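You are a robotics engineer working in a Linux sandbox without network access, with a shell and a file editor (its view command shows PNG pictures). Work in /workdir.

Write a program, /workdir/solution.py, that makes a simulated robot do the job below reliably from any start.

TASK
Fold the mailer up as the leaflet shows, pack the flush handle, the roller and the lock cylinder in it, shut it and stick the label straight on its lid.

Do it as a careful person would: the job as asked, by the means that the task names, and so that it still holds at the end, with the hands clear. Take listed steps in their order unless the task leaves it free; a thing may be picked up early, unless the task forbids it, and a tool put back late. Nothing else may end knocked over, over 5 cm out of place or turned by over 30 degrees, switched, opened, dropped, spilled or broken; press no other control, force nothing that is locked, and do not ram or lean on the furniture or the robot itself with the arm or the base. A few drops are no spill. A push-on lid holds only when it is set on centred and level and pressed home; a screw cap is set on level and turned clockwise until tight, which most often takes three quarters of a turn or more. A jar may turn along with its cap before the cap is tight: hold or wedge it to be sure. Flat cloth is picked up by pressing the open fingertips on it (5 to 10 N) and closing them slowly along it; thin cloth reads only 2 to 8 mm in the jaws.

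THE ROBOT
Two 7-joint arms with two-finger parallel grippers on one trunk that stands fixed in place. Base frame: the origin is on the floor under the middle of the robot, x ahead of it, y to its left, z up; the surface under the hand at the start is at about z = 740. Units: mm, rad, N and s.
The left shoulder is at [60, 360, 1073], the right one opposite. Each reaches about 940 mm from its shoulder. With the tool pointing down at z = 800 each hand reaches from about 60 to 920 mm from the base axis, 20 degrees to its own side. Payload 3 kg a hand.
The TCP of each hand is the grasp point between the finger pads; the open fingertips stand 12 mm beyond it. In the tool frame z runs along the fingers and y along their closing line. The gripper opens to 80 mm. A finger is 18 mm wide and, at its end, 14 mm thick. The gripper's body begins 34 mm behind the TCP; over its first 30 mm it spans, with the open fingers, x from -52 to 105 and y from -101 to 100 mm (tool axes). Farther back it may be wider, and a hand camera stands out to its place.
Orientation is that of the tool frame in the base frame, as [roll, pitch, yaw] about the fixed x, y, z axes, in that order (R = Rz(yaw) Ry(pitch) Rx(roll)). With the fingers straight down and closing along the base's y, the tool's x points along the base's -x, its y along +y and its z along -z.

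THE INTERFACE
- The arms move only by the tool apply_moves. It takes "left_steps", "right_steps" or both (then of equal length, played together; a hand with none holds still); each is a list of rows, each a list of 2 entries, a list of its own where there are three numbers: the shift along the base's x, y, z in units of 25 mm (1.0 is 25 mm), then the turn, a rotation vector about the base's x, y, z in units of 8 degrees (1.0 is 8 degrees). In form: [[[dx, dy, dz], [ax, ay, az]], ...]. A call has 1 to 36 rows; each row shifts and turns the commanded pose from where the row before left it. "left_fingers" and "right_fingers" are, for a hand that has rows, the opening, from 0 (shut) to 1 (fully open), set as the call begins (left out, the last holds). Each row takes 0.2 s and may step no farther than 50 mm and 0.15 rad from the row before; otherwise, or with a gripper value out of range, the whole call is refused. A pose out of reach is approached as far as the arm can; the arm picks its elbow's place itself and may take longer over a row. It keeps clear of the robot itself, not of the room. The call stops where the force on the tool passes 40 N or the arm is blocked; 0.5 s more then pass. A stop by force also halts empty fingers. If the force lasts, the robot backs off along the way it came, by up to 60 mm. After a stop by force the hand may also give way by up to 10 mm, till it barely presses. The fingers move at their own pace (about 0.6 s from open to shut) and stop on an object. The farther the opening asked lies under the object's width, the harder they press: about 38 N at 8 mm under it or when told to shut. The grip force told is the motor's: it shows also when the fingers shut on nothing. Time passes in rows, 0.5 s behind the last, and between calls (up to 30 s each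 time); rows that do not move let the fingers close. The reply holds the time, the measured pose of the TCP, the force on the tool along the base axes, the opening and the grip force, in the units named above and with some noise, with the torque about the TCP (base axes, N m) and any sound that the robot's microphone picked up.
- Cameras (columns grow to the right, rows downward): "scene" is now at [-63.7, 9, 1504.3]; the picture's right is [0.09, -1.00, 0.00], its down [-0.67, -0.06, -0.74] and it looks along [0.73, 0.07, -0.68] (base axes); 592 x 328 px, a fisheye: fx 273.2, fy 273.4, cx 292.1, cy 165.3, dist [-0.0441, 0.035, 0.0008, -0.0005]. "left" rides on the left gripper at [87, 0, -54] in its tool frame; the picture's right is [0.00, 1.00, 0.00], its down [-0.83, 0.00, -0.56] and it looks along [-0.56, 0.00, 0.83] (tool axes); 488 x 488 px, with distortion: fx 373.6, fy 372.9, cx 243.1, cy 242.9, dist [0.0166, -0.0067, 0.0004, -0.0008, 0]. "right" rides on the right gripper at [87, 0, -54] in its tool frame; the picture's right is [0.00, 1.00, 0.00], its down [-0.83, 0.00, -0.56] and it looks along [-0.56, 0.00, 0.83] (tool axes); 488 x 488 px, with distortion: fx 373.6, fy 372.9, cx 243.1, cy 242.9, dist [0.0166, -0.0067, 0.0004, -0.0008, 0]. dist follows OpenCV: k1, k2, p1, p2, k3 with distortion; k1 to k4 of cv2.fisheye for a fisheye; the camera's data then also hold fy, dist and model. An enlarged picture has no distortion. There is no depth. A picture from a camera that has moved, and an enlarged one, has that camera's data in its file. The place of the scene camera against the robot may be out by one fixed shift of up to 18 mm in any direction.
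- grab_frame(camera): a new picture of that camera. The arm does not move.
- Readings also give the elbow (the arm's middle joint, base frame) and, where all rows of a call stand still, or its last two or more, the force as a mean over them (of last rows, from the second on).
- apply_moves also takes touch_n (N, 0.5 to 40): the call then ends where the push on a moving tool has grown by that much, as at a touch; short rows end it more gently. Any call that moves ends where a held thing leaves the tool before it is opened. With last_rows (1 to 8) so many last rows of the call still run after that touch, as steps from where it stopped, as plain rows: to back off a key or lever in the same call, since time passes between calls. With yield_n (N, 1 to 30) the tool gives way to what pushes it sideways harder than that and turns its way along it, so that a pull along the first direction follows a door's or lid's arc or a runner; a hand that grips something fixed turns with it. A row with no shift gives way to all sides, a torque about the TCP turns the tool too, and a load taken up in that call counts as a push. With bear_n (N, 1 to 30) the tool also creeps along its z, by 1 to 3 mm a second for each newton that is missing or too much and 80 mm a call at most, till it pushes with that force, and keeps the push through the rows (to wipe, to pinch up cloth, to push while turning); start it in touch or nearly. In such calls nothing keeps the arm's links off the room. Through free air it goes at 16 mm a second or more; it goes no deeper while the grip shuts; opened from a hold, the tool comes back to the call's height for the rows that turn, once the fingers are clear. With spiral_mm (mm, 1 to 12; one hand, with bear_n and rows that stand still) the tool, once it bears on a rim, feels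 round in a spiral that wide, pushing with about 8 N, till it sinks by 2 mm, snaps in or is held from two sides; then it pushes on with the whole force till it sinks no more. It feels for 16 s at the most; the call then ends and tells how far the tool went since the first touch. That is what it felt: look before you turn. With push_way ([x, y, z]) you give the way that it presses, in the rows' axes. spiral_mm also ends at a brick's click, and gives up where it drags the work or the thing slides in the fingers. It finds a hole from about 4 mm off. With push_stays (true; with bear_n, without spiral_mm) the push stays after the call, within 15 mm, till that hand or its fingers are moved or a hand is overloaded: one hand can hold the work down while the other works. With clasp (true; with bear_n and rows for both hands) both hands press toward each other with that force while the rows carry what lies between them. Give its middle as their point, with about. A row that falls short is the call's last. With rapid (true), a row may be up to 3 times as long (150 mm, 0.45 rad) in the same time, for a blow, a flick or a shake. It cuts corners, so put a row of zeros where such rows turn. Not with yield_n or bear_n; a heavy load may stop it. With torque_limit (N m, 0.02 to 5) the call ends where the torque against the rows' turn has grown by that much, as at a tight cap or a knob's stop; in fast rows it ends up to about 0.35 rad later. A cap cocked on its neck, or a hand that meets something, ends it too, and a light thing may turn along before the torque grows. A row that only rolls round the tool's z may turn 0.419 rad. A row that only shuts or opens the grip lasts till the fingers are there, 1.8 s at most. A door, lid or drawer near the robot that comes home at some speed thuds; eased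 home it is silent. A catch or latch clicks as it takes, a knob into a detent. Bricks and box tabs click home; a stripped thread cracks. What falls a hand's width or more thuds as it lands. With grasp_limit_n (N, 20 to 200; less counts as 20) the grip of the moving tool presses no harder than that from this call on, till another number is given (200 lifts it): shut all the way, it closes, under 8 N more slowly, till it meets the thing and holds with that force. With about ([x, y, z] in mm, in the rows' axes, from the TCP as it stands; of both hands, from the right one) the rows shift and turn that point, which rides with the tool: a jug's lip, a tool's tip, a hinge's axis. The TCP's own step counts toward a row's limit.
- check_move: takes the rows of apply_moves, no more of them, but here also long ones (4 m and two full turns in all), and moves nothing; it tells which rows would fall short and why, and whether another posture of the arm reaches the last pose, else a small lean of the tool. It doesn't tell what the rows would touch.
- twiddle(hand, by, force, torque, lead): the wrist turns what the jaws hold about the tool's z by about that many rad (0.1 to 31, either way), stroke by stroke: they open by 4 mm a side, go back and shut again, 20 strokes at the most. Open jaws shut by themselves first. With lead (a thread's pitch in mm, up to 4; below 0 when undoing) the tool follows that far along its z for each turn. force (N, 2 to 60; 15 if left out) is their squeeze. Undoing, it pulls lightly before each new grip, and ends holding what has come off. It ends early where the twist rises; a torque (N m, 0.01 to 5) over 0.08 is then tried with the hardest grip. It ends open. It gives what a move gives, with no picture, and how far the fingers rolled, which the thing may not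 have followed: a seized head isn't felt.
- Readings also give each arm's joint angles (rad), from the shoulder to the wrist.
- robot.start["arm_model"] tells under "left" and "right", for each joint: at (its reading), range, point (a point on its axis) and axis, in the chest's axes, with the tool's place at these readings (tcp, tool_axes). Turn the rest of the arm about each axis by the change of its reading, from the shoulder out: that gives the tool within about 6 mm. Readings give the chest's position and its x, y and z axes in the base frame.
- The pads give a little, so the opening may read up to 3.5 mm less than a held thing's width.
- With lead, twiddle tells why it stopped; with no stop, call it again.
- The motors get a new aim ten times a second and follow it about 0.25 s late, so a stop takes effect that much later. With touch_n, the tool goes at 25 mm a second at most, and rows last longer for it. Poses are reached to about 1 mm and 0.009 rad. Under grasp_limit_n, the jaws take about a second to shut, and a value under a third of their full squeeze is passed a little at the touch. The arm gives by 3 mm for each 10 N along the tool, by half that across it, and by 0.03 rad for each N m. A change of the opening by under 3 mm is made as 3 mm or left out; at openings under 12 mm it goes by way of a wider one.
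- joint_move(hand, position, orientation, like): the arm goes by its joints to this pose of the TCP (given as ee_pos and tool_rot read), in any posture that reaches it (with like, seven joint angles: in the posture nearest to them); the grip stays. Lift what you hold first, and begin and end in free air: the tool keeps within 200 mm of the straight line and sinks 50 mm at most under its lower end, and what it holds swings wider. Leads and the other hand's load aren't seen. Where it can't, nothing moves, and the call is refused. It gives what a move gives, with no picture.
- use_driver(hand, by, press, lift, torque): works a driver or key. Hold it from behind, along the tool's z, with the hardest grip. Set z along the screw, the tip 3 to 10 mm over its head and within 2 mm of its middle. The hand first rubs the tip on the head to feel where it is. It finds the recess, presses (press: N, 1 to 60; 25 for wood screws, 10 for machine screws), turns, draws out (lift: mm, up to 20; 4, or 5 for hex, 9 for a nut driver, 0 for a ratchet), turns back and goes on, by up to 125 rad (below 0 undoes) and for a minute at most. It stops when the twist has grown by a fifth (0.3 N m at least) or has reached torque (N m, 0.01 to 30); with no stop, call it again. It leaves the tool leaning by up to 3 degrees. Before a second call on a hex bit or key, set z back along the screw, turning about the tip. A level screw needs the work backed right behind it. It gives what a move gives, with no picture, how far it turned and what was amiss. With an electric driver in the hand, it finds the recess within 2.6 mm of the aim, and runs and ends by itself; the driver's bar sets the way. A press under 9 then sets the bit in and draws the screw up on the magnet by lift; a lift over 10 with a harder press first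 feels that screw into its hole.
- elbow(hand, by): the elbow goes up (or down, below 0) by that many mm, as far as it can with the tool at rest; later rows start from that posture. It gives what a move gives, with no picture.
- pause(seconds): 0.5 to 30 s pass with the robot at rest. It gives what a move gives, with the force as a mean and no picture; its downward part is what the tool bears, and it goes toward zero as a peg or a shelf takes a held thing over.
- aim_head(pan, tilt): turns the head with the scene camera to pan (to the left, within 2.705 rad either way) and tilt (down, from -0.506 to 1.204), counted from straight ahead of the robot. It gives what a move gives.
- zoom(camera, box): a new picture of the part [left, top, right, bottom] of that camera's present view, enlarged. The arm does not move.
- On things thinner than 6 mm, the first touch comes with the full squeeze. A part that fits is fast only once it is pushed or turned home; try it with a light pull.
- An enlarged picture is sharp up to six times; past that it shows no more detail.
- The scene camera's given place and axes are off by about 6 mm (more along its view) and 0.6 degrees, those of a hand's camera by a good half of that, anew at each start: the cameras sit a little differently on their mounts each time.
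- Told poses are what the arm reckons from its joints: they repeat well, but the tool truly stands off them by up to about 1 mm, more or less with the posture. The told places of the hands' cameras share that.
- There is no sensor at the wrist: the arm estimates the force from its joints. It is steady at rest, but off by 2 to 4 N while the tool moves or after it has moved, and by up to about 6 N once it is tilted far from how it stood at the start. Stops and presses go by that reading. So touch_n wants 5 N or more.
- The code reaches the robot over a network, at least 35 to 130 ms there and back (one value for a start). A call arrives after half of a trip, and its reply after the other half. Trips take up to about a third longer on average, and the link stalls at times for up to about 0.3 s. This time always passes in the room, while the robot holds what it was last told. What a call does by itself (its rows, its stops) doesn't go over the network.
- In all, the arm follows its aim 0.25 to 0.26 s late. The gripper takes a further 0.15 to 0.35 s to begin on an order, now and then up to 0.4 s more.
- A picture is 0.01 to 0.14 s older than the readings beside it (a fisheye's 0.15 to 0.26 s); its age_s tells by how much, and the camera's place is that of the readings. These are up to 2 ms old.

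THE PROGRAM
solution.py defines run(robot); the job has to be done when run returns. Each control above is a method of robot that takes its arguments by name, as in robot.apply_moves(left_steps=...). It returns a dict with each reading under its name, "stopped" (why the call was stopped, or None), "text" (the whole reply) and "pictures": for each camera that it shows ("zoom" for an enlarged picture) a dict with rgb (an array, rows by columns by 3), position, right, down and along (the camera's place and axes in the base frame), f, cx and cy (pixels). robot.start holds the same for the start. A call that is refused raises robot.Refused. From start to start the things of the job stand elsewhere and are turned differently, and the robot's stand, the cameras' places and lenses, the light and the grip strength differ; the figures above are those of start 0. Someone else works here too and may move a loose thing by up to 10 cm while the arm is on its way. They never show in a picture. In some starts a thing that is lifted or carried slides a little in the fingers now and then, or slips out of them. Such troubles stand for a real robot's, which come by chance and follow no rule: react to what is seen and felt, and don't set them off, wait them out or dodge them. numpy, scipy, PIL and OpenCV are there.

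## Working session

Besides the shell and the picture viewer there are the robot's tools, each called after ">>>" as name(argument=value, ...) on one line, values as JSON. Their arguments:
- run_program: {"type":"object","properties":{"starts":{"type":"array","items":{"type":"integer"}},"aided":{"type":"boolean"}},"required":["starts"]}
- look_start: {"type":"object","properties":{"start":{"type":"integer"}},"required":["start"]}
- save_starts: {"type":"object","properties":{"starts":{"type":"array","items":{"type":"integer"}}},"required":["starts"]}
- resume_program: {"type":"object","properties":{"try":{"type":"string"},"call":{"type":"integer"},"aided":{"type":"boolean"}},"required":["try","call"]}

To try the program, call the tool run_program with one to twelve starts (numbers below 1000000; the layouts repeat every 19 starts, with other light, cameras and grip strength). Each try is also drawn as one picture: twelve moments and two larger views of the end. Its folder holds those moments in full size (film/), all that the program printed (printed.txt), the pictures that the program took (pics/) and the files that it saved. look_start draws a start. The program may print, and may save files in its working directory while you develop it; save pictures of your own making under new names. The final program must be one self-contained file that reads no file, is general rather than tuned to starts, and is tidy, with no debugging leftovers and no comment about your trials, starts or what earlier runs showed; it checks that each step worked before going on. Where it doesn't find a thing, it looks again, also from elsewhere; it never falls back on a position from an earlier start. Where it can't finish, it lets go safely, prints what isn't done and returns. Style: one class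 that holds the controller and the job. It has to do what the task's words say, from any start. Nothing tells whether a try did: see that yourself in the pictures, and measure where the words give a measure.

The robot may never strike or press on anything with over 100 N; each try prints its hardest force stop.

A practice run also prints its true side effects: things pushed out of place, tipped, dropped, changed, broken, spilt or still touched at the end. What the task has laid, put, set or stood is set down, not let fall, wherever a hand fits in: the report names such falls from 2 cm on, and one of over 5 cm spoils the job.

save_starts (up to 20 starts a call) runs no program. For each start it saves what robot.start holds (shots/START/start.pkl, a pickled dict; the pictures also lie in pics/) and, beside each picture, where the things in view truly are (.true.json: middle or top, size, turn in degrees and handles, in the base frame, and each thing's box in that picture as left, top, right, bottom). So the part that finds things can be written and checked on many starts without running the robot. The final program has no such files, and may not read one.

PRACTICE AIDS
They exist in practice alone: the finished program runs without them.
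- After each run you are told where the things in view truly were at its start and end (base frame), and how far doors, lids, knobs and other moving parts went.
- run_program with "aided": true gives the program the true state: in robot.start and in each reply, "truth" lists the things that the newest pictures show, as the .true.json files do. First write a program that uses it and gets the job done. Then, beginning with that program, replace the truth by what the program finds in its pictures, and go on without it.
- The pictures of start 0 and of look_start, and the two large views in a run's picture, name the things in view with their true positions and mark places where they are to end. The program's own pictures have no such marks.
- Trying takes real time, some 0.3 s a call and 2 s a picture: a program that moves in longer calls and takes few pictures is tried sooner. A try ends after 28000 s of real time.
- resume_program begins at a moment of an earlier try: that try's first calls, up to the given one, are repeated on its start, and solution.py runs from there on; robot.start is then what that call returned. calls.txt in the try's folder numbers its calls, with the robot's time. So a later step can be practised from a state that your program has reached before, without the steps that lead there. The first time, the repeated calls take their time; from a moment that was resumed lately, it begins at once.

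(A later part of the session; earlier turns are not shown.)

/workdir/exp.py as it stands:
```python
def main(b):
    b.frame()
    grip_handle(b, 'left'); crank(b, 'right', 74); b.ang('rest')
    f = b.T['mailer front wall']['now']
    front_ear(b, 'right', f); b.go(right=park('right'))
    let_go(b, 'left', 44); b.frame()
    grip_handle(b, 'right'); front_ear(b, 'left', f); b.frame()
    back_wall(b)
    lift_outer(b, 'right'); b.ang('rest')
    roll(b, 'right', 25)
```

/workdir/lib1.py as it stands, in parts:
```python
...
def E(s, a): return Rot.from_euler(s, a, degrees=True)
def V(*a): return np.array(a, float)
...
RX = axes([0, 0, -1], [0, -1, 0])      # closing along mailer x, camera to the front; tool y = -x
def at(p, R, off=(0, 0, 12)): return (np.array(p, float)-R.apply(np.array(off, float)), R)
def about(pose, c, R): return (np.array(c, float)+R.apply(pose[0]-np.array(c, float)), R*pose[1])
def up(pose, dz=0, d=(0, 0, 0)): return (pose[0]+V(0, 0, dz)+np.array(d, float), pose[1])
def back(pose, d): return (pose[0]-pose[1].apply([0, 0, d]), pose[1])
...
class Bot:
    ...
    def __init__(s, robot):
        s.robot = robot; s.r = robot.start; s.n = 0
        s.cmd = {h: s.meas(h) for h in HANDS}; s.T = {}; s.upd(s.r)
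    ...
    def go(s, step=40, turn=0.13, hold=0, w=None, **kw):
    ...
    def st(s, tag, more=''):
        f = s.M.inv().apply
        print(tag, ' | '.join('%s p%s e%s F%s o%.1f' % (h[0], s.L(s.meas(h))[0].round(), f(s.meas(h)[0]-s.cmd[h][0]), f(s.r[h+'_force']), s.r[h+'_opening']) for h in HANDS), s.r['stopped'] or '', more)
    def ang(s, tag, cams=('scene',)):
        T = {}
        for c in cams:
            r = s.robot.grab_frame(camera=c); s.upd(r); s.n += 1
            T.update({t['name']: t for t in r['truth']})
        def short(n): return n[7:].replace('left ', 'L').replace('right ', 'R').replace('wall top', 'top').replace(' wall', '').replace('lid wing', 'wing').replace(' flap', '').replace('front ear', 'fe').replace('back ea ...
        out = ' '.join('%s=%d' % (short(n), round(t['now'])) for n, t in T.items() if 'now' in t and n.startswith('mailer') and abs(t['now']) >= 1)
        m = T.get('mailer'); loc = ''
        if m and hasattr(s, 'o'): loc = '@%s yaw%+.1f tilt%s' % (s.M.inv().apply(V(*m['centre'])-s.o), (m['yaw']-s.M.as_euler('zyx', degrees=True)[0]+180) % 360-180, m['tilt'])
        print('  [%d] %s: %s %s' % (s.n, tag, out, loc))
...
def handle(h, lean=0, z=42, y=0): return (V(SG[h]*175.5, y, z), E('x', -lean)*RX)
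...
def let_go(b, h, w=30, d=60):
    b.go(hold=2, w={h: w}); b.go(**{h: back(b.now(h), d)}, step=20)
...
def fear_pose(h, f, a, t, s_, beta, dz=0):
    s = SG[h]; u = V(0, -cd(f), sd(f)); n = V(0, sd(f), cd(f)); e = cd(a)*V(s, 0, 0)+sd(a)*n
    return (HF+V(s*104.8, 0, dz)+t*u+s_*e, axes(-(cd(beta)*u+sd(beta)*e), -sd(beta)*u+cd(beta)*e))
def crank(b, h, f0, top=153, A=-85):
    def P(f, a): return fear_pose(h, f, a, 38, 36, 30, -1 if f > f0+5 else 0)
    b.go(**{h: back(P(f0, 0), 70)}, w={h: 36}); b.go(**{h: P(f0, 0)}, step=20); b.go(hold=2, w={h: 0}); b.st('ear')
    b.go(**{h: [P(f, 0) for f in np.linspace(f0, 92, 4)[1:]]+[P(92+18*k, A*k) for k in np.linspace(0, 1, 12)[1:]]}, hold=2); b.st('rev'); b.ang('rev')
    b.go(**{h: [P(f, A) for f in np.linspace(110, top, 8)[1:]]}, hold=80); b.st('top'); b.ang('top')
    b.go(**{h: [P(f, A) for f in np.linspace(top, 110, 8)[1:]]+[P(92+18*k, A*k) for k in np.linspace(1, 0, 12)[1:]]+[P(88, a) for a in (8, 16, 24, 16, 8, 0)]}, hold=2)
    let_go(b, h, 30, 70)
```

>>> resume_program(try="runs/040_start10", call=49, aided=true)

```text
start 10: the program ran to its end; ended at 171 s after 20 calls; force stops 0; side effects: sp box right inner is still touched; sp box left inner is still touched; picture: runs/050_start10/film.png
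truly, at the start (base frame, mm): mailer middle [531.0, -124.0, 741.0], turned -86.0 degrees; flush handle middle [750.0, 133.0, 748.0], turned 94.0 degrees; mailer inside top [535.0, -124.0, 743.0], turned -86.0 degrees; roller middle [375.0, 151.0, 748.0], turned 123.0 degrees; lock cylinder middle [467.0, 181.0, 747.0], turned -46.0 degrees; label middle [656.0, -441.0, 815.0], turned -95.0 degrees; mailer right outer wall middle [541.0, -262.0, 741.0], turned to -0.0 degrees (shut 90.0, open 0.0); mailer right front ear middle [456.0, -259.0, 741.0], turned to -0.0 degrees (shut 90.0, open 0.0); mailer right wall top middle [543.0, -295.0, 741.0], turned to 0.0 degrees (shut 90.0, open 0.0); mailer front wall middle [446.0, -130.0, 741.0], turned to 0.0 degrees (shut 90.0, open 0.0); mailer right inner wall middle [545.0, -327.0, 741.0], turned to 0.0 degrees (shut 90.0, open 0.0); mailer right back ear middle [625.0, -248.0, 741.0], turned to 0.0 degrees (shut 90.0, open 0.0); mailer back wall middle [617.0, -118.0, 741.0], turned to -0.0 degrees (shut 90.0, open 0.0); mailer right lid wing middle [710.0, -231.0, 741.0], turned to 0.0 degrees (shut 90.0, open 0.0); mailer lid middle [701.0, -113.0, 741.0], turned to -0.0 degrees (shut 90.0, open 0.0); mailer left front ear middle [438.0, 0.0, 741.0], turned to -0.0 degrees (shut 90.0, open 0.0)
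truly, at the end (base frame, mm): mailer middle [498.0, -64.0, 743.0], turned -90.0 degrees; flush handle middle [750.0, 133.0, 748.0], turned 94.0 degrees; mailer inside top [502.0, -64.0, 745.0], turned -90.0 degrees; roller middle [372.0, 156.0, 748.0], turned 122.0 degrees; lock cylinder middle [467.0, 181.0, 747.0], turned -46.0 degrees; label middle [656.0, -441.0, 815.0], turned -95.0 degrees; mailer left inner wall middle [497.0, 116.0, 770.0], turned to 77.4 degrees (shut 90.0, open 0.0); mailer left wall top middle [497.0, 107.0, 742.0], turned to 4.2 degrees (shut 90.0, open 0.0); mailer right inner wall middle [499.0, -217.0, 764.0], turned to 124.7 degrees (shut 90.0, open 0.0); mailer left outer wall middle [498.0, 74.0, 743.0], turned to -4.6 degrees (shut 90.0, open 0.0); mailer right outer wall middle [499.0, -202.0, 742.0], turned to 1.9 degrees (shut 90.0, open 0.0); mailer left front ear middle [438.0, 65.0, 774.0], turned to -1.0 degrees (shut 90.0, open 0.0); mailer right wall top middle [499.0, -234.0, 743.0], turned to 9.9 degrees (shut 90.0, open 0.0); mailer right back ear middle [584.0, -170.0, 766.0], turned to 86.5 degrees (shut 90.0, open 0.0); mailer right front ear middle [440.0, -194.0, 769.0], turned to 0.1 degrees (shut 90.0, open 0.0); mailer left back ear middle [583.0, 43.0, 770.0], turned to 86.8 degrees (shut 90.0, open 0.0)
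truly, parts that move: mailer right outer wall turns from 90 (shut) to 0 (open) degrees: -0 at the start, -0 to 2.6 on the way, 1.9 at the end; mailer right front ear turns from 90 (shut) to 0 (open) degrees: -0 at the start, -86.5 to 20.7 on the way, 0.1 at the end; mailer right wall top turns from 90 (shut) to 0 (open) degrees: 0 at the start, 0 to 9.9 on the way, 9.9 at the end; mailer front wall turns from 90 (shut) to 0 (open) degrees: 0 at the start, 0 to 142.8 on the way, 85.2 at the end; mailer right inner wall turns from 90 (shut) to 0 (open) degrees: 0 at the start, 0 to 124.7 on the way, 124.7 at the end; mailer right back ear turns from 90 (shut) to 0 (open) degrees: 0 at the start, 0 to 86.8 on the way, 86.5 at the end; mailer back wall turns from 90 (shut) to 0 (open) degrees: -0 at the start, -0 to -0 on the way, -0 at the end; mailer right lid wing turns from 90 (shut) to 0 (open) degrees: 0 at the start, 0 to 1.4 on the way, 1.4 at the end
  [1] frame: front=74 Linner=82 Rinner=82 Rtop=5 Ltop=4 Rbe=87 
ear l p[-184.    0.   42.] e[-0.3  0.2  0.6] F[-1.6  0.  -0.7] o2.5 | r p[141. -67.  38.] e[ 0.1 -0.3  0.3] F[ 1.3 -1.4  0.4] o2.5  
rev l p[-184.    0.   42.] e[-0.3  0.2  0.6] F[-1.1 -0.8  0.1] o2.5 | r p[107. -77.  50.] e[-0.6  0.1  1.3] F[0.3 0.9 2.7] o2.5  
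  [9] rev: Linner=75 Rfe=-85 Ltop=3 Rtop=4 Rinner=64 front=109 Lbe=87 @[-1.  2.  2.] yaw+0.0 tilt0
top l p[-184.    1.   42.] e[-0.6  0.7  0.6] F[-0.2  2.6  1.4] o2.8 | r p[107. -39.  54.] e[-0.6  0.4  4.6] F[-1.1 -2.2 12.9] o2.8  
  [13] top: Linner=76 Rfe=-86 Ltop=4 Louter=-3 Lfe=-14 Rinner=64 Rtop=4 front=143 Lbe=87 Rbe=87 @[-2.  7.  3.] yaw+2.0 tilt1
  [18] rest: Linner=78 Ltop=4 Louter=-5 Lfe=-1 Rinner=82 Rtop=4 Lbe=87 Router=1 Rbe=86 @[-1.  0.  4.] yaw+0.0 tilt1
call 19 l p[-184.   -0.   41.] e[-0.2 -0.2  0.3] F[-3.   0.5 -0.5] o2.5 | r p[144.  32.  73.] e[ 0.6 -2.3  2.8] F[-0.1 -2.1 -0.9] o35.6  right hand out of reach, approached as far as the arm can: row 23 (row 23: joint 2, 7 at its end (1 is at the shoulder); short by 4.0 mm and 0.07 rad)
ABORT
  [20] end: Linner=77 Ltop=4 Rinner=125 Louter=-5 Router=2 Lfe=-1 Rtop=10 Rbe=86 Lbe=87 @[-1.  2.  3.] yaw+0.0 tilt1
```

```bash
cd /workdir; cat > model.py <<'EOF'
import numpy as np, cv2
exec(open('/workdir/lib1.py').read())
def sym(p): return p+[(-x, y) for x, y in p[::-1]]
# name: (parent, hinge point, hinge axis (positive folds up), polygon)
PAN = {'base': (None, None, None, sym([(108.3, -56.5), (108.3, 56.5)])),
 'front': ('base', (0, -56.5), (-1, 0), sym([(104.8, -56.5), (104.8, -115)])),
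 'back': ('base', (0, 56.5), (1, 0), sym([(104.8, 56.5), (104.8, 115.5)])),
 'lid': ('back', (0, 115.5), (1, 0), sym([(97, 115.5), (97, 225)])),
 'tuck': ('lid', (0, 225), (1, 0), sym([(91.5, 225), (91.5, 255), (75, 277)]))}
for S, s in (('L', -1), ('R', 1)):
    m = lambda p: [(s*x, y) for x, y in p]
    ear = [(104.8, 58.5), (156, 58.5), (156, 97), (130, 111), (104.8, 112)]
    PAN[S+'be'] = ('back', (s*104.8, 0), (0, -s), m(ear))
    PAN[S+'fe'] = ('front', (s*104.8, 0), (0, -s), m([(x, -y) for x, y in ear]))
    PAN[S+'outer'] = ('base', (s*108.3, 0), (0, -s), m([(108.3, -57.5), (167.3, -57.5), (167.3, 57.5), (108.3, 57.5)]))
    PAN[S+'top'] = (S+'outer', (s*167.3, 0), (0, -s), m([(167.3, -55), (174.2, -55), (174.2, 55), (167.3, 55)]))
    PAN[S+'inner'] = (S+'top', (s*174.2, 0), (0, -s), m([(174.2, -53), (231, -51), (231, 51), (174.2, 53)]))
    PAN[S+'wing'] = ('lid', (s*97, 0), (0, -s), m([(97, 118), (146, 163), (146, 200), (97, 218)]))
def tf(name, A):
    par, p, ax, _ = PAN[name]
    if par is None: return Rot.identity(), np.zeros(3)
    R0, t0 = tf(par, A); p = V(*p, 1.5); R = Rot.from_rotvec(np.radians(A.get(name, 0))*V(*ax, 0))
    return R0*R, t0+R0.apply(p-R.apply(p))
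def _grid(poly):
    P = np.array(poly, np.float32); lo, hi = P.min(0), P.max(0)
    g = np.stack(np.meshgrid(np.arange(lo[0], hi[0], 4), np.arange(lo[1], hi[1], 4)), -1).reshape(-1, 2)
    g = g[[cv2.pointPolygonTest(P, (float(a), float(b)), False) >= 0 for a, b in g]]
    e = np.concatenate([np.linspace(P[i], P[(i+1) % len(P)], int(np.linalg.norm(P[i]-P[(i+1) % len(P)])/2)+2) for i in range(len(P))])
    g = np.concatenate([g, e]); return np.c_[g, np.full(len(g), 1.5)]
GRID = {n: _grid(v[3]) for n, v in PAN.items()}
def boxes(w):
    B = {'body': ((-22, -100, -66), (22, 100, -34)), 'body2': ((-31, -100, -100), (31, 100, -48)), 'dark': ((-52, -18, -86), (-28, 18, -42)),
         'cam': ((72, -14, -74), (110, 14, -42)), 'brk': ((28, -12, -85), (80, 12, -58)), 'wrist': ((-45, -45, -230), (45, 45, -100))}
    for n, s in (('f+', 1), ('f-', -1)):
        for k, (t, z0, z1) in enumerate(((14, -7, 12), (17.5, -13, -7), (21, -19, -13), (24, -34, -19))):
            a, b_ = sorted((s*w/2, s*(w/2+t))); B[n+str(k)] = ((-9-0.5*k, a, z0), (9+0.5*k, b_, z1))
    return B
def sdf(P, lo, hi):
    d = np.maximum(np.array(lo)-P, P-np.array(hi)); return np.linalg.norm(np.maximum(d, 0), axis=1)+np.minimum(d.max(1), 0)
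def clear(A, pose, w, thr=6, skip=(), extra=None):
    out = {}; B = boxes(w); Ri = pose[1].inv()
    pts = {n: (lambda R, t: R.apply(GRID[n])+t)(*tf(n, A)) for n in PAN}
    pts.update(extra or {})
    for n, P in pts.items():
        P = Ri.apply(P-pose[0])
        for k, (lo, hi) in B.items():
            if k[0] == 'f' and n in skip: continue
            d = sdf(P, lo, hi).min()-1.5
            if d < thr and d < out.get(n, (99,))[0]: out[n] = (d, k)
    for k, (lo, hi) in B.items():
        C = np.array([[x, y, z] for x in (lo[0], hi[0]) for y in (lo[1], hi[1]) for z in (lo[2], hi[2])])
        d = (pose[1].apply(C)+pose[0])[:, 2].min()
        if d < thr and d < out.get('table', (99,))[0]: out['table'] = (d, k)
    return out
def sweep(tag, items, **kw):
    worst = {}
    for lab, A, pose, w in items:
        for n, (d, k) in clear(A, pose, w, **kw).items():
            if d < worst.get(n, (99,))[0]: worst[n] = (d, k, lab)
    print(tag, ' '.join('%s:%.0f(%s@%s)' % (n, *v) for n, v in worst.items()) or 'clear')
def draw(A, hands, name='v/a.png', sc=1.2):
    ims = []
    for i, j, sx in ((0, 1, 1), (0, 2, 1), (1, 2, 1)):
        im = np.full((520, 560, 3), 255, np.uint8); f = lambda P: np.c_[280+sc*P[:, i], (330 if j == 1 else 460)-sc*P[:, j]].astype(np.int32)
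        for n in PAN:
            R, t = tf(n, A); cv2.polylines(im, [f(R.apply([(*p, 1.5) for p in PAN[n][3]])+t)], True, (30, 90, 160), 1, cv2.LINE_AA)
        for (pose, w), col in zip(hands, ((200, 60, 0), (0, 140, 0))):
            for lo, hi in boxes(w).values():
                C = np.array([[x, y, z] for x in (lo[0], hi[0]) for y in (lo[1], hi[1]) for z in (lo[2], hi[2])])
                cv2.polylines(im, [cv2.convexHull(f(pose[1].apply(C)+pose[0]))], True, col, 1, cv2.LINE_AA)
        ims.append(im)
    cv2.imwrite(name, np.hstack(ims))
EOF
cat > t.py <<'EOF'
from model import *
A0=dict(Linner=82,Rinner=82,Ltop=5,Rtop=5,Lbe=87,Rbe=87)
for t,s_,be,A,fm in ((38,36,30,-85,92),(40,38,35,-90,92),(40,38,40,-90,100),(42,32,35,-90,92),(42,32,20,-90,92),(42,32,25,-95,92)):
    it=[]
    path=[(f,0) for f in (74,83,fm)]+[(fm+(110-fm)*k,A*k) for k in np.linspace(0,1,12)]+[(f,A) for f in (120,130,140,150,158)]
    for f,a in path: it.append(('%d,%d'%(f,a),dict(A0,front=min(f,150),Rfe=a),fear_pose('right',f,a,t,s_,be),3))
    sweep(str((t,s_,be,A,fm)),it,skip=('Rfe',))
G=about(handle('left'),(-175.2,0,2),E('y',-12))
sweep('holder',[(f,dict(A0,front=f,Linner=74),G,3) for f in range(74,155,8)],skip=('Linner',))
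EOF
python3 t.py
```

```text
(38, 36, 30, -85, 92) Rinner:-3(body@92,0)
(40, 38, 35, -90, 92) Rinner:-4(body@92,0)
(40, 38, 40, -90, 100) Rinner:-15(body@100,0) table:-1(cam@74,0)
(42, 32, 35, -90, 92) Rinner:-2(body@93,-8)
(42, 32, 20, -90, 92) Rinner:-5(body@158,-90) Rbe:1(dark@158,-90)
(42, 32, 25, -95, 92) Rinner:2(body@93,-8)
holder clear
```

```bash
cd /workdir; cat > t.py <<'EOF'
from model import *
import itertools
A0=dict(Linner=82,Rinner=82,Ltop=5,Rtop=5,Lbe=87,Rbe=87)
res=[]
for t,s_,be,A in itertools.product((42,45),(28,34),(18,23,28),(-90,-100)):
    path=[(74,0),(82,-10),(87,-25),(90,-45),(92,-65),(96,-80),(105,A)]+[(f,A) for f in (120,140,156)]
    w=(99,)
    for f,a in path:
        for n,(d,k) in clear(dict(A0,front=min(f,150),Rfe=a),fear_pose('right',f,a,t,s_,be),3,thr=20,skip=('Rfe',)).items():
            if d<w[0] and n!='Rfe': w=(round(d),n,k,f,a)
    res.append((w,t,s_,be,A))
for r in sorted(res,reverse=True)[:8]: print(r)
EOF
python3 t.py
```

```text
((10, 'Rbe', 'dark', 156, -100), 45, 34, 23, -100)
((7, 'Rinner', 'body', 82, -10), 45, 34, 28, -100)
((7, 'Rinner', 'body', 82, -10), 42, 34, 23, -100)
((6, 'front', 'f+0', 156, -100), 45, 28, 28, -100)
((6, 'Rinner', 'body', 156, -100), 42, 28, 23, -100)
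((5, 'Rbe', 'dark', 156, -100), 42, 34, 18, -100)
((4, 'Rinner', 'body', 156, -90), 45, 34, 28, -90)
((4, 'Rinner', 'body', 82, -10), 42, 34, 28, -100)
```

```bash
cd /workdir; python3 - <<'EOF'
s=open('lib1.py').read()
i=s.index('def crank(')
s=s[:i]+'''def crank(b, h, f0, top=154, A=-96):
    def P(f, a): return fear_pose(h, f, a, 44, 34, 23, -1 if f > f0+5 else 0)
    way = [(82, -10), (87, -25), (90, -45), (92, -65), (96, -80), (105, A)]
    b.go(**{h: back(P(f0, 0), 70)}, w={h: 36}); b.go(**{h: P(f0, 0)}, step=20); b.go(hold=2, w={h: 0}); b.st('ear')
    b.go(**{h: [P(*p) for p in way]}, hold=2); b.st('rev'); b.ang('rev')
    b.go(**{h: [P(f, A) for f in np.linspace(105, top, 8)[1:]]}, hold=80); b.st('top'); b.ang('top')
    b.go(**{h: [P(f, A) for f in np.linspace(top, 105, 8)[1:]]+[P(*p) for p in way[-2:0:-1]]+[P(85, 0), P(85, 20), P(85, 0)]}, hold=2)
    let_go(b, h, 30, 70)
'''
open('lib1.py','w').write(s)
EOF
sed -i "s/    f = b.T\['mailer front wall'\]\['now'\]/    f = 86/" exp.py; cat lib1.py exp.py > solution.py
```

```text
(no output)
```

>>> resume_program(try="runs/040_start10", call=49, aided=true)

```text
start 10: the program ran to its end; ended at 134 s after 11 calls; force stops 1, the hardest at 40 N; side effects: sp box right front ear is still touched; sp box left inner is still touched; picture: runs/051_start10/film.png
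truly, at the start (base frame, mm): mailer middle [531.0, -124.0, 741.0], turned -86.0 degrees; flush handle middle [750.0, 133.0, 748.0], turned 94.0 degrees; mailer inside top [535.0, -124.0, 743.0], turned -86.0 degrees; roller middle [375.0, 151.0, 748.0], turned 123.0 degrees; lock cylinder middle [467.0, 181.0, 747.0], turned -46.0 degrees; label middle [656.0, -441.0, 815.0], turned -95.0 degrees; mailer right outer wall middle [541.0, -262.0, 741.0], turned to -0.0 degrees (shut 90.0, open 0.0); mailer right front ear middle [456.0, -259.0, 741.0], turned to -0.0 degrees (shut 90.0, open 0.0); mailer right wall top middle [543.0, -295.0, 741.0], turned to 0.0 degrees (shut 90.0, open 0.0); mailer front wall middle [446.0, -130.0, 741.0], turned to 0.0 degrees (shut 90.0, open 0.0); mailer right inner wall middle [545.0, -327.0, 741.0], turned to 0.0 degrees (shut 90.0, open 0.0); mailer right back ear middle [625.0, -248.0, 741.0], turned to 0.0 degrees (shut 90.0, open 0.0); mailer back wall middle [617.0, -118.0, 741.0], turned to -0.0 degrees (shut 90.0, open 0.0); mailer right lid wing middle [710.0, -231.0, 741.0], turned to 0.0 degrees (shut 90.0, open 0.0); mailer lid middle [701.0, -113.0, 741.0], turned to -0.0 degrees (shut 90.0, open 0.0); mailer left front ear middle [438.0, 0.0, 741.0], turned to -0.0 degrees (shut 90.0, open 0.0)
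truly, at the end (base frame, mm): mailer middle [505.0, -63.0, 742.0], turned -88.0 degrees; flush handle middle [750.0, 133.0, 748.0], turned 94.0 degrees; mailer inside top [509.0, -63.0, 743.0], turned -88.0 degrees; roller middle [372.0, 156.0, 748.0], turned 122.0 degrees; lock cylinder middle [467.0, 181.0, 747.0], turned -46.0 degrees; mailer left inner wall middle [498.0, 117.0, 770.0], turned to 75.7 degrees (shut 90.0, open 0.0); mailer right front ear middle [458.0, -167.0, 779.0], turned to -97.3 degrees (shut 90.0, open 0.0); mailer left wall top middle [498.0, 108.0, 742.0], turned to 2.8 degrees (shut 90.0, open 0.0); mailer left outer wall middle [500.0, 75.0, 742.0], turned to -0.5 degrees (shut 90.0, open 0.0); mailer left front ear middle [463.0, 65.0, 763.0], turned to -7.8 degrees (shut 90.0, open 0.0); mailer right outer wall middle [510.0, -201.0, 742.0], turned to 0.6 degrees (shut 90.0, open 0.0); mailer right inner wall middle [511.0, -239.0, 772.0], turned to 81.6 degrees (shut 90.0, open 0.0); mailer right wall top middle [511.0, -234.0, 742.0], turned to 4.7 degrees (shut 90.0, open 0.0); mailer front wall middle [471.0, -64.0, 760.0], turned to 140.4 degrees (shut 90.0, open 0.0); mailer left back ear middle [585.0, 46.0, 767.0], turned to 86.8 degrees (shut 90.0, open 0.0); mailer back wall middle [591.0, -60.0, 742.0], turned to 0.0 degrees (shut 90.0, open 0.0)
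truly, parts that move: mailer right outer wall turns from 90 (shut) to 0 (open) degrees: -0 at the start, -0 to 0.6 on the way, 0.6 at the end; mailer right front ear turns from 90 (shut) to 0 (open) degrees: -0 at the start, -97.4 to 0.7 on the way, -97.3 at the end; mailer right wall top turns from 90 (shut) to 0 (open) degrees: 0 at the start, 0 to 4.7 on the way, 4.7 at the end; mailer front wall turns from 90 (shut) to 0 (open) degrees: 0 at the start, 0 to 140.4 on the way, 140.4 at the end; mailer right inner wall turns from 90 (shut) to 0 (open) degrees: 0 at the start, 0 to 81.6 on the way, 81.6 at the end; mailer right back ear turns from 90 (shut) to 0 (open) degrees: 0 at the start, 0 to 0 on the way, 0 at the end; mailer back wall turns from 90 (shut) to 0 (open) degrees: -0 at the start, -0 to -0 on the way, 0 at the end; mailer right lid wing turns from 90 (shut) to 0 (open) degrees: 0 at the start, 0 to 0 on the way, 0 at the end
  [1] frame: front=74 Linner=82 Ltop=4 Lbe=87 
ear l p[-184.    0.   42.] e[-0.3  0.2  0.6] F[-2.4 -0.7  0.3] o2.5 | r p[139. -68.  44.] e[0.3 0.3 0.2] F[ 0.9 -0.  -0.1] o2.5  
rev l p[-184.    0.   42.] e[-0.1  0.2  0.5] F[ 1.1 -0.3 -0.4] o2.5 | r p[101. -77.  53.] e[-0.6  0.6  1.2] F[-1.2  0.1  3.9] o2.5  
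  [9] rev: Linner=75 Rfe=-96 Ltop=3 front=104 Lbe=87 @[-1.  2.  2.] yaw+1.0 tilt0
call 10 l p[-185.    1.   42.] e[-0.8  0.6  0.6] F[ 0.1  1.5 -0.4] o2.8 | r p[100. -33.  57.] e[-1.2 -0.9  6.6] F[-0.9 -1.5  1.2] o2.5 stopped in row 9 (right hand): the force on the tool passed its limit at 40 N (the readings are from after the stop); the commanded pose is now the measured one 
ABORT
  [11] end: Linner=76 Rfe=-97 Ltop=3 Lfe=-8 front=140 Lbe=87 @[-2.  8.  2.] yaw+2.0 tilt0
```

```bash
cd /workdir; sed -i "s/def crank(b, h, f0, top=154/def crank(b, h, f0, top=145/" lib1.py; sed -i "s/f = 86/f = 85/" exp.py; cat lib1.py exp.py > solution.py
```

```text
(no output)
```

>>> resume_program(try="runs/040_start10", call=49, aided=true)

```text
start 10: the program ran to its end; ended at 297 s after 86 calls; force stops 0; side effects: sp box left dust is still touched; sp box left back ear is still touched; sp box right side is still touched; sp box right inner is still touched; picture: runs/052_start10/film.png
truly, at the start (base frame, mm): mailer middle [531.0, -124.0, 741.0], turned -86.0 degrees; flush handle middle [750.0, 133.0, 748.0], turned 94.0 degrees; mailer inside top [535.0, -124.0, 743.0], turned -86.0 degrees; roller middle [375.0, 151.0, 748.0], turned 123.0 degrees; lock cylinder middle [467.0, 181.0, 747.0], turned -46.0 degrees; label middle [656.0, -441.0, 815.0], turned -95.0 degrees; mailer right outer wall middle [541.0, -262.0, 741.0], turned to -0.0 degrees (shut 90.0, open 0.0); mailer right front ear middle [456.0, -259.0, 741.0], turned to -0.0 degrees (shut 90.0, open 0.0); mailer right wall top middle [543.0, -295.0, 741.0], turned to 0.0 degrees (shut 90.0, open 0.0); mailer front wall middle [446.0, -130.0, 741.0], turned to 0.0 degrees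 (shut 90.0, open 0.0); mailer right inner wall middle [545.0, -327.0, 741.0], turned to 0.0 degrees (shut 90.0, open 0.0); mailer right back ear middle [625.0, -248.0, 741.0], turned to 0.0 degrees (shut 90.0, open 0.0); mailer back wall middle [617.0, -118.0, 741.0], turned to -0.0 degrees (shut 90.0, open 0.0); mailer right lid wing middle [710.0, -231.0, 741.0], turned to 0.0 degrees (shut 90.0, open 0.0); mailer lid middle [701.0, -113.0, 741.0], turned to -0.0 degrees (shut 90.0, open 0.0); mailer left front ear middle [438.0, 0.0, 741.0], turned to -0.0 degrees (shut 90.0, open 0.0)
truly, at the end (base frame, mm): mailer middle [495.0, -60.0, 744.0], turned -93.0 degrees; flush handle middle [750.0, 133.0, 748.0], turned 94.0 degrees; mailer inside top [499.0, -60.0, 745.0], turned -93.0 degrees; roller middle [372.0, 156.0, 748.0], turned 122.0 degrees; lock cylinder middle [467.0, 181.0, 747.0], turned -46.0 degrees; label middle [656.0, -441.0, 815.0], turned -95.0 degrees; mailer right outer wall middle [490.0, -183.0, 771.0], turned to 59.0 degrees (shut 90.0, open 0.0); mailer left back ear middle [534.0, 51.0, 770.0], turned to 73.0 degrees (shut 90.0, open 0.0); mailer right inner wall middle [491.0, -174.0, 805.0], turned to 133.8 degrees (shut 90.0, open 0.0); mailer right wall top middle [489.0, -201.0, 799.0], turned to -21.5 degrees (shut 90.0, open 0.0); mailer right front ear middle [454.0, -166.0, 778.0], turned to 82.3 degrees (shut 90.0, open 0.0); mailer left outer wall middle [502.0, 78.0, 742.0], turned to 1.0 degrees (shut 90.0, open 0.0); mailer left front ear middle [465.0, 51.0, 774.0], turned to 79.8 degrees (shut 90.0, open 0.0); mailer left inner wall middle [505.0, 120.0, 771.0], turned to 74.8 degrees (shut 90.0, open 0.0); mailer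 left wall top middle [504.0, 111.0, 743.0], turned to 3.4 degrees (shut 90.0, open 0.0); mailer left lid wing middle [564.0, 57.0, 856.0], turned to -3.7 degrees (shut 90.0, open 0.0)
truly, parts that move: mailer right outer wall turns from 90 (shut) to 0 (open) degrees: -0 at the start, -0.9 to 90.4 on the way, 59 at the end; mailer right front ear turns from 90 (shut) to 0 (open) degrees: -0 at the start, -97.1 to 138.2 on the way, 82.3 at the end; mailer right wall top turns from 90 (shut) to 0 (open) degrees: 0 at the start, -21.5 to 0 on the way, -21.5 at the end; mailer front wall turns from 90 (shut) to 0 (open) degrees: 0 at the start, 0 to 141.5 on the way, 81.6 at the end; mailer right inner wall turns from 90 (shut) to 0 (open) degrees: 0 at the start, 0 to 133.8 on the way, 133.8 at the end; mailer right back ear turns from 90 (shut) to 0 (open) degrees: 0 at the start, 0 to 86.6 on the way, 86.5 at the end; mailer back wall turns from 90 (shut) to 0 (open) degrees: -0 at the start, -0.1 to 89.1 on the way, 89.1 at the end; mailer right lid wing turns from 90 (shut) to 0 (open) degrees: 0 at the start, 0 to 1.3 on the way, 1.2 at the end
 1.] yaw+0.0 tilt0
90 l p[-120.   18.   36.] e[0.6 1.  4.6] F[-0.7 -0.2 10.6] o2.5 | r p[86. -8. 88.] e[0.  0.4 1.4] F[-0.3  1.1 -0.6] o80.0  
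  [68] 90: Rinner=74 Lbe=69 Lfe=80 Router=90 Linner=75 Ltop=3 Rfe=90 Lwing=-4 front=82 @[ 1. -1.  1.] yaw-1.0 tilt0
down l p[-120.   18.   36.] e[0.7 1.2 4.7] F[-0.2 -0.2 10.4] o2.5 | r p[71. -7. 59.] e[1.1 1.3 1.6] F[1.7 0.2 0.3] o80.0  
  [70] down: Rinner=74 Lbe=70 Router=90 Lfe=80 Rfe=89 Linner=75 Ltop=3 Lwing=-4 front=82 @[-0. -2.  1.] yaw-2.0 tilt0
down l p[-122.   18.   35.] e[-0.6  1.3  3.7] F[-4.4 -0.8  8.5] o2.5 | r p[71. -6. 43.] e[1.5 1.7 2.9] F[6.5 1.2 2.5] o80.0  
  [72] down: Lbe=69 Rinner=79 Router=86 Rfe=89 Lfe=80 Linner=75 Ltop=3 Lwing=-5 front=82 @[-1. -2.  1.] yaw-2.0 tilt0
w64 l p[-121.   18.   36.] e[-0.1  1.3  4.1] F[-4.2 -1.  10. ] o2.5 | r p[78. -7. 41.] e[0.1 0.7 1. ] F[ 0.5  0.4 -1.4] o64.2  
  [74] w: Lbe=70 Rinner=83 Router=88 Rfe=89 Lfe=80 Linner=75 Ltop=3 Lwing=-5 front=82 @[-1. -2.  2.] yaw-2.0 tilt0
w50 l p[-121.   18.   36.] e[-0.1  1.3  4.1] F[-3.5 -0.7  9.8] o2.5 | r p[85. -7. 41.] e[0.2 1.  1. ] F[ 1.5 -0.1  0.7] o50.5  
  [76] w: Lbe=70 Router=88 Rinner=83 Rfe=89 Lfe=80 Linner=75 Ltop=3 Lwing=-5 front=82 @[-1. -2.  1.] yaw-2.0 tilt0
w38 l p[-122.   18.   35.] e[-1.   1.4  3.8] F[-6.3 -1.2 10.8] o2.5 | r p[94. -7. 40.] e[3.1 0.8 0.2] F[ 8.2 -1.8  0.3] o41.5  
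  [78] w: Router=79 Lbe=71 Rinner=108 Rfe=87 Lfe=80 Linner=75 Ltop=3 Lwing=-4 back=88 @[-3. -2.  2.] yaw-2.0 tilt0
w28 l p[-124.   19.   35.] e[-2.7  1.9  3.8] F[-9.5  1.5 11.3] o2.8 | r p[101.  -8.  39.] e[ 4.9  0.2 -1.1] F[11.  -1.4 -1. ] o37.2  
  [80] w: Router=70 Lbe=73 Rinner=124 Rfe=85 Lfe=80 Linner=75 Ltop=3 Lwing=-4 back=89 @[-6. -2.  2.] yaw-3.0 tilt1
w20 l p[-124.   19.   35.] e[-3.   2.   3.8] F[-10.1   1.6  11. ] o2.8 | r p[104.  -8.  39.] e[ 4.7  0.4 -1.4] F[10.6 -2.3 -0.1] o35.6  
  [82] w: Router=65 Lbe=73 Rinner=129 Rfe=84 Lfe=80 Linner=75 Ltop=3 Lwing=-4 back=89 @[-6. -2.  3.] yaw-3.0 tilt1
w13 l p[-124.   19.   35.] e[-3.2  2.   3.7] F[-10.5   1.5  10.9] o2.8 | r p[109.  -8.  38.] e[ 5.5  0.1 -1.7] F[11.3 -0.1 -1.2] o33.8  
  [84] w: Router=59 Lbe=73 Rinner=134 Rfe=82 Louter=1 Lfe=80 Linner=75 Ltop=3 Lwing=-4 back=89 @[-6. -2.  4.] yaw-3.0 tilt1
shut l p[-124.   19.   35.] e[-3.2  2.   3.6] F[-10.5   1.3  10.7] o2.8 | r p[109.  -8.  38.] e[ 4.1  0.3 -1.7] F[ 9.4  0.7 -1.3] o33.8  
  [86] shut: Router=59 Lbe=73 Rinner=134 Rfe=82 Louter=1 Lfe=80 Linner=75 Ltop=3 Lwing=-4 back=89 @[-6. -2.  4.] yaw-3.0 tilt1
```

```bash
cd /workdir; cut -c1-200 runs/052_start10/printed.txt | grep -v "^ear\|^top" | head -24; grep grab runs/052_start10/calls.txt | awk '{print $1}' | tr '\n' ' '
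```

```text
  [1] frame: front=74 Linner=82 Ltop=4 Lbe=87 
rev l p[-184.    0.   42.] e[0.1 0.4 0.5] F[0.3 0.1 1.7] o2.5 | r p[101. -78.  53.] e[-0.3  0.3  1.3] F[-1.5  0.8  4.4] o2.5  
  [9] rev: Linner=75 Rfe=-96 Ltop=3 front=104 Lbe=87 @[-1.  3.  2.] yaw+1.0 tilt0
  [13] top: Linner=75 Rfe=-97 Ltop=4 Louter=-1 Lfe=-11 front=142 Lbe=87 @[-1.  4.  2.] yaw+1.0 tilt0
  [17] rest: Linner=75 Ltop=3 Lfe=-1 Rinner=82 Lbe=87 Rbe=87 front=84 @[-1.  0.  2.] yaw+0.0 tilt0
  [24] top: Linner=74 Rfe=138 Ltop=3 front=85 Lfe=-1 Lbe=87 @[0. 0. 2.] yaw+0.0 tilt0
  [31] frame: Linner=75 Ltop=3 Lfe=-1 Lbe=87 Rinner=82 front=84 Rfe=80 @[-1.  0.  2.] yaw+0.0 tilt0
  [41] top: Lfe=138 front=85 Rfe=80 Ltop=3 Linner=75 Lbe=87 Rwing=1 @[ 1. -1.  2.] yaw+0.0 tilt0
  [45] frame: Rfe=80 Lfe=80 Linner=75 Ltop=3 Lbe=87 front=85 Rwing=1 @[ 2. -0.  2.] yaw+0.0 tilt0
  [58] top: Lbe=69 Lfe=80 Linner=75 Ltop=3 Rfe=80 Lwing=-3 back=86 front=84 @[1. 1. 1.] yaw+0.0 tilt0
outer l p[-121.   18.   36.] e[0.2 0.9 5. ] F[-2.8 -0.6 11.4] o2.8 | r p[140.   1.  93.] e[0.7 0.8 1.1] F[ 2.6 -0.   1.2] o2.5  
  [60] outer: Lbe=69 Lfe=80 Linner=75 Ltop=3 Router=51 Rfe=81 Lwing=-3 back=87 front=83 @[ 1. -0.  1.] yaw+0.0 tilt0
  [64] rest: Lbe=69 Lfe=80 Linner=75 Ltop=3 Lwing=-3 Rfe=81 Router=26 back=87 front=83 @[ 1. -0.  1.] yaw+0.0 tilt0
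90 l p[-120.   18.   36.] e[0.6 1.  4.6] F[-0.7 -0.2 10.6] o2.5 | r p[86. -8. 88.] e[0.  0.4 1.4] F[-0.3  1.1 -0.6] o80.0  
  [68] 90: Rinner=74 Lbe=69 Lfe=80 Router=90 Linner=75 Ltop=3 Rfe=90 Lwing=-4 front=82 @[ 1. -1.  1.] yaw-1.0 tilt0
down l p[-120.   18.   36.] e[0.7 1.2 4.7] F[-0.2 -0.2 10.4] o2.5 | r p[71. -7. 59.] e[1.1 1.3 1.6] F[1.7 0.2 0.3] o80.0  
  [70] down: Rinner=74 Lbe=70 Router=90 Lfe=80 Rfe=89 Linner=75 Ltop=3 Lwing=-4 front=82 @[-0. -2.  1.] yaw-2.0 tilt0
down l p[-122.   18.   35.] e[-0.6  1.3  3.7] F[-4.4 -0.8  8.5] o2.5 | r p[71. -6. 43.] e[1.5 1.7 2.9] F[6.5 1.2 2.5] o80.0  
  [72] down: Lbe=69 Rinner=79 Router=86 Rfe=89 Lfe=80 Linner=75 Ltop=3 Lwing=-5 front=82 @[-1. -2.  1.] yaw-2.0 tilt0
w64 l p[-121.   18.   36.] e[-0.1  1.3  4.1] F[-4.2 -1.  10. ] o2.5 | r p[78. -7. 41.] e[0.1 0.7 1. ] F[ 0.5  0.4 -1.4] o64.2  
  [74] w: Lbe=70 Rinner=83 Router=88 Rfe=89 Lfe=80 Linner=75 Ltop=3 Lwing=-5 front=82 @[-1. -2.  2.] yaw-2.0 tilt0
w50 l p[-121.   18.   36.] e[-0.1  1.3  4.1] F[-3.5 -0.7  9.8] o2.5 | r p[85. -7. 41.] e[0.2 1.  1. ] F[ 1.5 -0.1  0.7] o50.5  
  [76] w: Lbe=70 Router=88 Rinner=83 Rfe=89 Lfe=80 Linner=75 Ltop=3 Lwing=-5 front=82 @[-1. -2.  1.] yaw-2.0 tilt0
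w38 l p[-122.   18.   35.] e[-1.   1.4  3.8] F[-6.3 -1.2 10.8] o2.5 | r p[94. -7. 40.] e[3.1 0.8 0.2] F[ 8.2 -1.8  0.3] o41.5  
5 7 9 11 13 14 23 27 36 40 45 49 50 58 62 66 73 80 90 94 107 109 113 117 119 121 123 125 127 129 131 133 135 
```

```bash
cd /workdir; cat > exp.py <<'EOF'
def main(b):
    b.o = V(498, -65, 740); b.M = E('z', -91); b.strict = False
    b.cmd['left'] = up(b.cmd['left'], -4.5)
    h = 'right'; s = 1; y = -8; C = ('scene', 'right')
    def O(x, z, tilt, w): return at((s*x, y, z), E('y', s*tilt)*RX, (0, -s*w/2, 12))
    b.go(**{h: O(109.8, 52, 38, 52)}, w={h: 52}, hold=2); b.ang('w', C)
    b.go(**{h: [O(109.8, 52, 15, 52), O(109.8, 42, 2, 52)]}, step=6, turn=0.08); b.st('down'); b.ang('down', C)
    for w, z in ((52, 32), (42, 28), (30, 26), (20, 26), (13, 26)):
        b.go(**{h: O(109.8, z, 0, w)}, w={h: w}, hold=5); b.st('w%d' % w); b.ang('w', C)
    for z in (21, 16, 12):
        b.go(**{h: O(109.8, z, 0, 13)}, hold=5); b.st('z%d' % z); b.ang('z', C)
    b.go(w={h: 0}, hold=8); b.st('shut'); b.ang('shut', C)
    b.go(**{h: O(111.8, 26, 0, 44)}, w={h: 44}, hold=5); b.st('open'); b.ang('open', C)
EOF
cat lib1.py exp.py > solution.py
```

```text
(no output)
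```

>>> resume_program(try="runs/052_start10", call=117, aided=true)

```text
start 10: the program ran to its end; ended at 303 s after 36 calls; force stops 0; side effects: sp box left dust is still touched; sp box left back ear is still touched; sp box right side is still touched; sp box right inner is still touched; picture: runs/053_start10/film.png
truly, at the start (base frame, mm): mailer middle [531.0, -124.0, 741.0], turned -86.0 degrees; flush handle middle [750.0, 133.0, 748.0], turned 94.0 degrees; mailer inside top [535.0, -124.0, 743.0], turned -86.0 degrees; roller middle [375.0, 151.0, 748.0], turned 123.0 degrees; lock cylinder middle [467.0, 181.0, 747.0], turned -46.0 degrees; label middle [656.0, -441.0, 815.0], turned -95.0 degrees; mailer right outer wall middle [541.0, -262.0, 741.0], turned to -0.0 degrees (shut 90.0, open 0.0); mailer right front ear middle [456.0, -259.0, 741.0], turned to -0.0 degrees (shut 90.0, open 0.0); mailer right wall top middle [543.0, -295.0, 741.0], turned to 0.0 degrees (shut 90.0, open 0.0); mailer front wall middle [446.0, -130.0, 741.0], turned to 0.0 degrees (shut 90.0, open 0.0); mailer right inner wall middle [545.0, -327.0, 741.0], turned to 0.0 degrees (shut 90.0, open 0.0); mailer right back ear middle [625.0, -248.0, 741.0], turned to 0.0 degrees (shut 90.0, open 0.0); mailer back wall middle [617.0, -118.0, 741.0], turned to -0.0 degrees (shut 90.0, open 0.0); mailer right lid wing middle [710.0, -231.0, 741.0], turned to 0.0 degrees (shut 90.0, open 0.0); mailer lid middle [701.0, -113.0, 741.0], turned to -0.0 degrees (shut 90.0, open 0.0); mailer left front ear middle [438.0, 0.0, 741.0], turned to -0.0 degrees (shut 90.0, open 0.0)
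truly, at the end (base frame, mm): mailer middle [494.0, -67.0, 743.0], turned -92.0 degrees; flush handle middle [750.0, 133.0, 748.0], turned 94.0 degrees; mailer inside top [498.0, -67.0, 744.0], turned -92.0 degrees; roller middle [372.0, 156.0, 748.0], turned 122.0 degrees; lock cylinder middle [467.0, 181.0, 747.0], turned -46.0 degrees; label middle [656.0, -441.0, 815.0], turned -95.0 degrees; mailer right inner wall middle [491.0, -156.0, 792.0], turned to 132.2 degrees (shut 90.0, open 0.0); mailer left back ear middle [533.0, 46.0, 771.0], turned to 69.9 degrees (shut 90.0, open 0.0); mailer right outer wall middle [490.0, -177.0, 774.0], turned to 86.1 degrees (shut 90.0, open 0.0); mailer right front ear middle [457.0, -170.0, 774.0], turned to 88.9 degrees (shut 90.0, open 0.0); mailer right wall top middle [490.0, -179.0, 806.0], turned to -2.5 degrees (shut 90.0, open 0.0); mailer left outer wall middle [499.0, 71.0, 742.0], turned to 0.6 degrees (shut 90.0, open 0.0); mailer left front ear middle [464.0, 44.0, 772.0], turned to 79.8 degrees (shut 90.0, open 0.0); mailer left inner wall middle [501.0, 113.0, 771.0], turned to 74.8 degrees (shut 90.0, open 0.0); mailer left wall top middle [500.0, 104.0, 742.0], turned to 3.4 degrees (shut 90.0, open 0.0); mailer left lid wing middle [563.0, 51.0, 856.0], turned to -3.4 degrees (shut 90.0, open 0.0)
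truly, parts that move: mailer right outer wall turns from 90 (shut) to 0 (open) degrees: -0 at the start, -0.9 to 90.4 on the way, 86.1 at the end; mailer right front ear turns from 90 (shut) to 0 (open) degrees: -0 at the start, -97.1 to 138.2 on the way, 88.9 at the end; mailer right wall top turns from 90 (shut) to 0 (open) degrees: 0 at the start, -9.3 to 8.8 on the way, -2.5 at the end; mailer front wall turns from 90 (shut) to 0 (open) degrees: 0 at the start, 0 to 141.5 on the way, 81.5 at the end; mailer right inner wall turns from 90 (shut) to 0 (open) degrees: 0 at the start, 0 to 136.2 on the way, 132.2 at the end; mailer right back ear turns from 90 (shut) to 0 (open) degrees: 0 at the start, 0 to 0 on the way, 0 at the end; mailer back wall turns from 90 (shut) to 0 (open) degrees: -0 at the start, -0.1 to 87 on the way, 87 at the end; mailer right lid wing turns from 90 (shut) to 0 (open) degrees: 0 at the start, 0 to 0 on the way, 0 at the end
lt0
w52 l p[-119.   15.   36.] e[ 0.  -0.1  4.3] F[-1.1 -0.  10.4] o2.5 | r p[84. -8. 44.] e[0.6 0.2 0.4] F[1.8 0.1 0.3] o52.4  
  [9] w: Rinner=113 Lbe=70 Router=90 Rtop=8 Rfe=90 Lfe=80 Linner=75 Ltop=3 Lwing=-4 @[ 1.1 -4.   1. ] yaw-1.0 tilt0
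w42 l p[-119.   15.   36.] e[ 0.  -0.1  4.3] F[-1.1 -0.1 10. ] o2.5 | r p[89. -8. 39.] e[ 0.1  0.5 -0.6] F[-0.6  1.2  0. ] o49.0  
  [12] w: Rinner=132 Lbe=70 Router=86 Rtop=-9 Rfe=88 Lfe=80 Linner=75 Ltop=3 Lwing=-4 @[ 0.1 -4.   1. ] yaw-1.0 tilt0
w30 l p[-118.   14.   36.] e[ 1.8 -0.9  4.1] F[ 1.8 -0.1  9.2] o2.5 | r p[92. -7. 38.] e[-2.5  1.   0.5] F[-5.5  1.7  0.6] o48.4  
  [15] w: Rinner=131 Lbe=69 Router=86 Rtop=-8 Rfe=89 Lfe=80 Linner=75 Ltop=3 Lwing=-4 @[ 4.1 -3.9  1. ] yaw-1.0 tilt0
w20 l p[-115.   13.   36.] e[ 4.1 -1.7  4.4] F[ 5.7 -2.2  8.7] o2.5 | r p[96. -7. 38.] e[-4.   1.1 -0.2] F[-9.9  1.8 -1.6] o48.0  
  [18] w: Rinner=131 Lbe=67 Router=85 Rtop=-6 Rfe=88 Lfe=80 Linner=75 Ltop=3 Lwing=-5 @[ 7.1 -3.9  1. ] yaw+0.0 tilt0
w13 l p[-114.   12.   36.] e[ 5.7 -2.5  4.1] F[ 9.7 -4.5  8.7] o2.8 | r p[99. -7. 38.] e[-4.8  0.7 -0.3] F[-12.3   2.4  -1. ] o48.0  
  [21] w: Rinner=130 Lbe=66 Router=85 Rtop=-5 Rfe=88 Lfe=80 Linner=75 Ltop=3 Lwing=-5 @[ 9.1 -4.8  1. ] yaw+0.0 tilt0
z21 l p[-114.   12.   36.] e[ 5.7 -2.5  4.1] F[ 9.9 -4.4  8.6] o2.8 | r p[98. -7. 34.] e[-4.9  0.6  0.6] F[-11.2   2.4   0.3] o45.6  
  [24] z: Rinner=132 Lbe=66 Router=86 Rfe=89 Rtop=-3 Lfe=80 Linner=75 Ltop=3 Lwing=-5 @[ 9.1 -4.8  1. ] yaw+0.0 tilt0
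z16 l p[-114.   12.   36.] e[ 5.6 -2.5  4.1] F[10.1 -3.6  8. ] o2.8 | r p[99. -7. 33.] e[-4.4  0.8  4.8] F[-9.5 -2.8 14.4] o45.3  
  [27] z: Rinner=133 Lbe=66 Router=86 Rfe=89 Rtop=-3 Lfe=80 Linner=75 Ltop=3 Lwing=-5 @[ 9.1 -4.8  1. ] yaw+0.0 tilt0
z12 l p[-114.   12.   36.] e[ 5.6 -2.5  4.1] F[10.3 -3.   6.8] o2.8 | r p[99. -7. 32.] e[-4.4  1.   8.5] F[-9.  -4.  21.8] o45.0  
  [30] z: Rinner=135 Router=86 Lbe=66 Rfe=89 Rtop=-4 Lfe=80 Linner=75 Ltop=3 Lwing=-5 @[ 9.1 -4.8  1. ] yaw+0.0 tilt0
shut l p[-114.   12.   36.] e[ 5.5 -2.5  4.1] F[10.4 -2.8  7.4] o2.8 | r p[99. -7. 32.] e[-4.5  1.1  8.5] F[-8.8 -4.3 22.2] o44.6  
  [33] shut: Rinner=136 Router=87 Lbe=66 Rfe=89 Rtop=-6 Lfe=80 Linner=75 Ltop=3 Lwing=-5 @[ 9.1 -4.8  1. ] yaw+0.0 tilt0
open l p[-119.   14.   36.] e[ 0.1 -0.4  4.1] F[-2.  -1.8  7. ] o2.8 | r p[90. -8. 36.] e[ 0.7 -0.1 -1.8] F[ 2.9  0.2 -1.4] o45.9  
  [36] open: Rinner=132 Lbe=70 Router=86 Rfe=89 Rtop=-2 Lfe=80 Linner=75 Ltop=3 Lwing=-3 @[ 2.1 -4.   3. ] yaw-1.0 tilt1
```

```bash
cd /workdir; cat > exp.py <<'EOF'
def main(b):
    b.o = V(498, -65, 740); b.M = E('z', -91); b.strict = False
    b.cmd['left'] = up(b.cmd['left'], -4.5)
    h = 'right'; s = 1; y = -8; C = ('scene', 'right')
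    def O(x, z, tilt, w): return at((s*x, y, z), E('y', s*tilt)*RX, (0, -s*w/2, 12))
    b.go(**{h: O(110.8, 52, 38, 44)}, w={h: 44}, hold=2)
    b.go(**{h: [O(110.8, 52, 15, 44), O(110.8, 46, 0, 44)]}, step=6, turn=0.08); b.ang('down', C)
    for w, z in ((37, 38), (30, 31), (23, 27), (17, 25), (12, 25)):
        b.go(**{h: O(110.8, z, 0, w)}, w={h: w}, hold=4); b.ang('w%d %.0f %.0f' % (w, b.r['right_opening'], b.r['right_finger_force']), C)
    for z in (21, 16, 12):
        b.go(**{h: O(110.8, z, 0, 12)}, hold=5); b.st('z%d' % z); b.ang('z', C)
    b.go(w={h: 0}, hold=8); b.st('shut'); b.ang('shut', C)
    b.go(**{h: O(111.8, 26, 0, 34)}, w={h: 34}, hold=5); b.ang('open', C)
EOF
sed -i "s/if 'now' in t and n.startswith('mailer') and abs(t\['now'\]) >= 1)/if 'now' in t and n.startswith('mailer') and abs(t['now']-s.A.get(n, 0)) >= 1.5 and not s.A.update({n: t['now']}))/; s/s.robot = robot; s.r = robot.start; s.n = 0/s.robot = robot; s.r = robot.start; s.n = 0; s.A = {}/" lib1.py; cat lib1.py exp.py > solution.py
```

```text
(no output)
```

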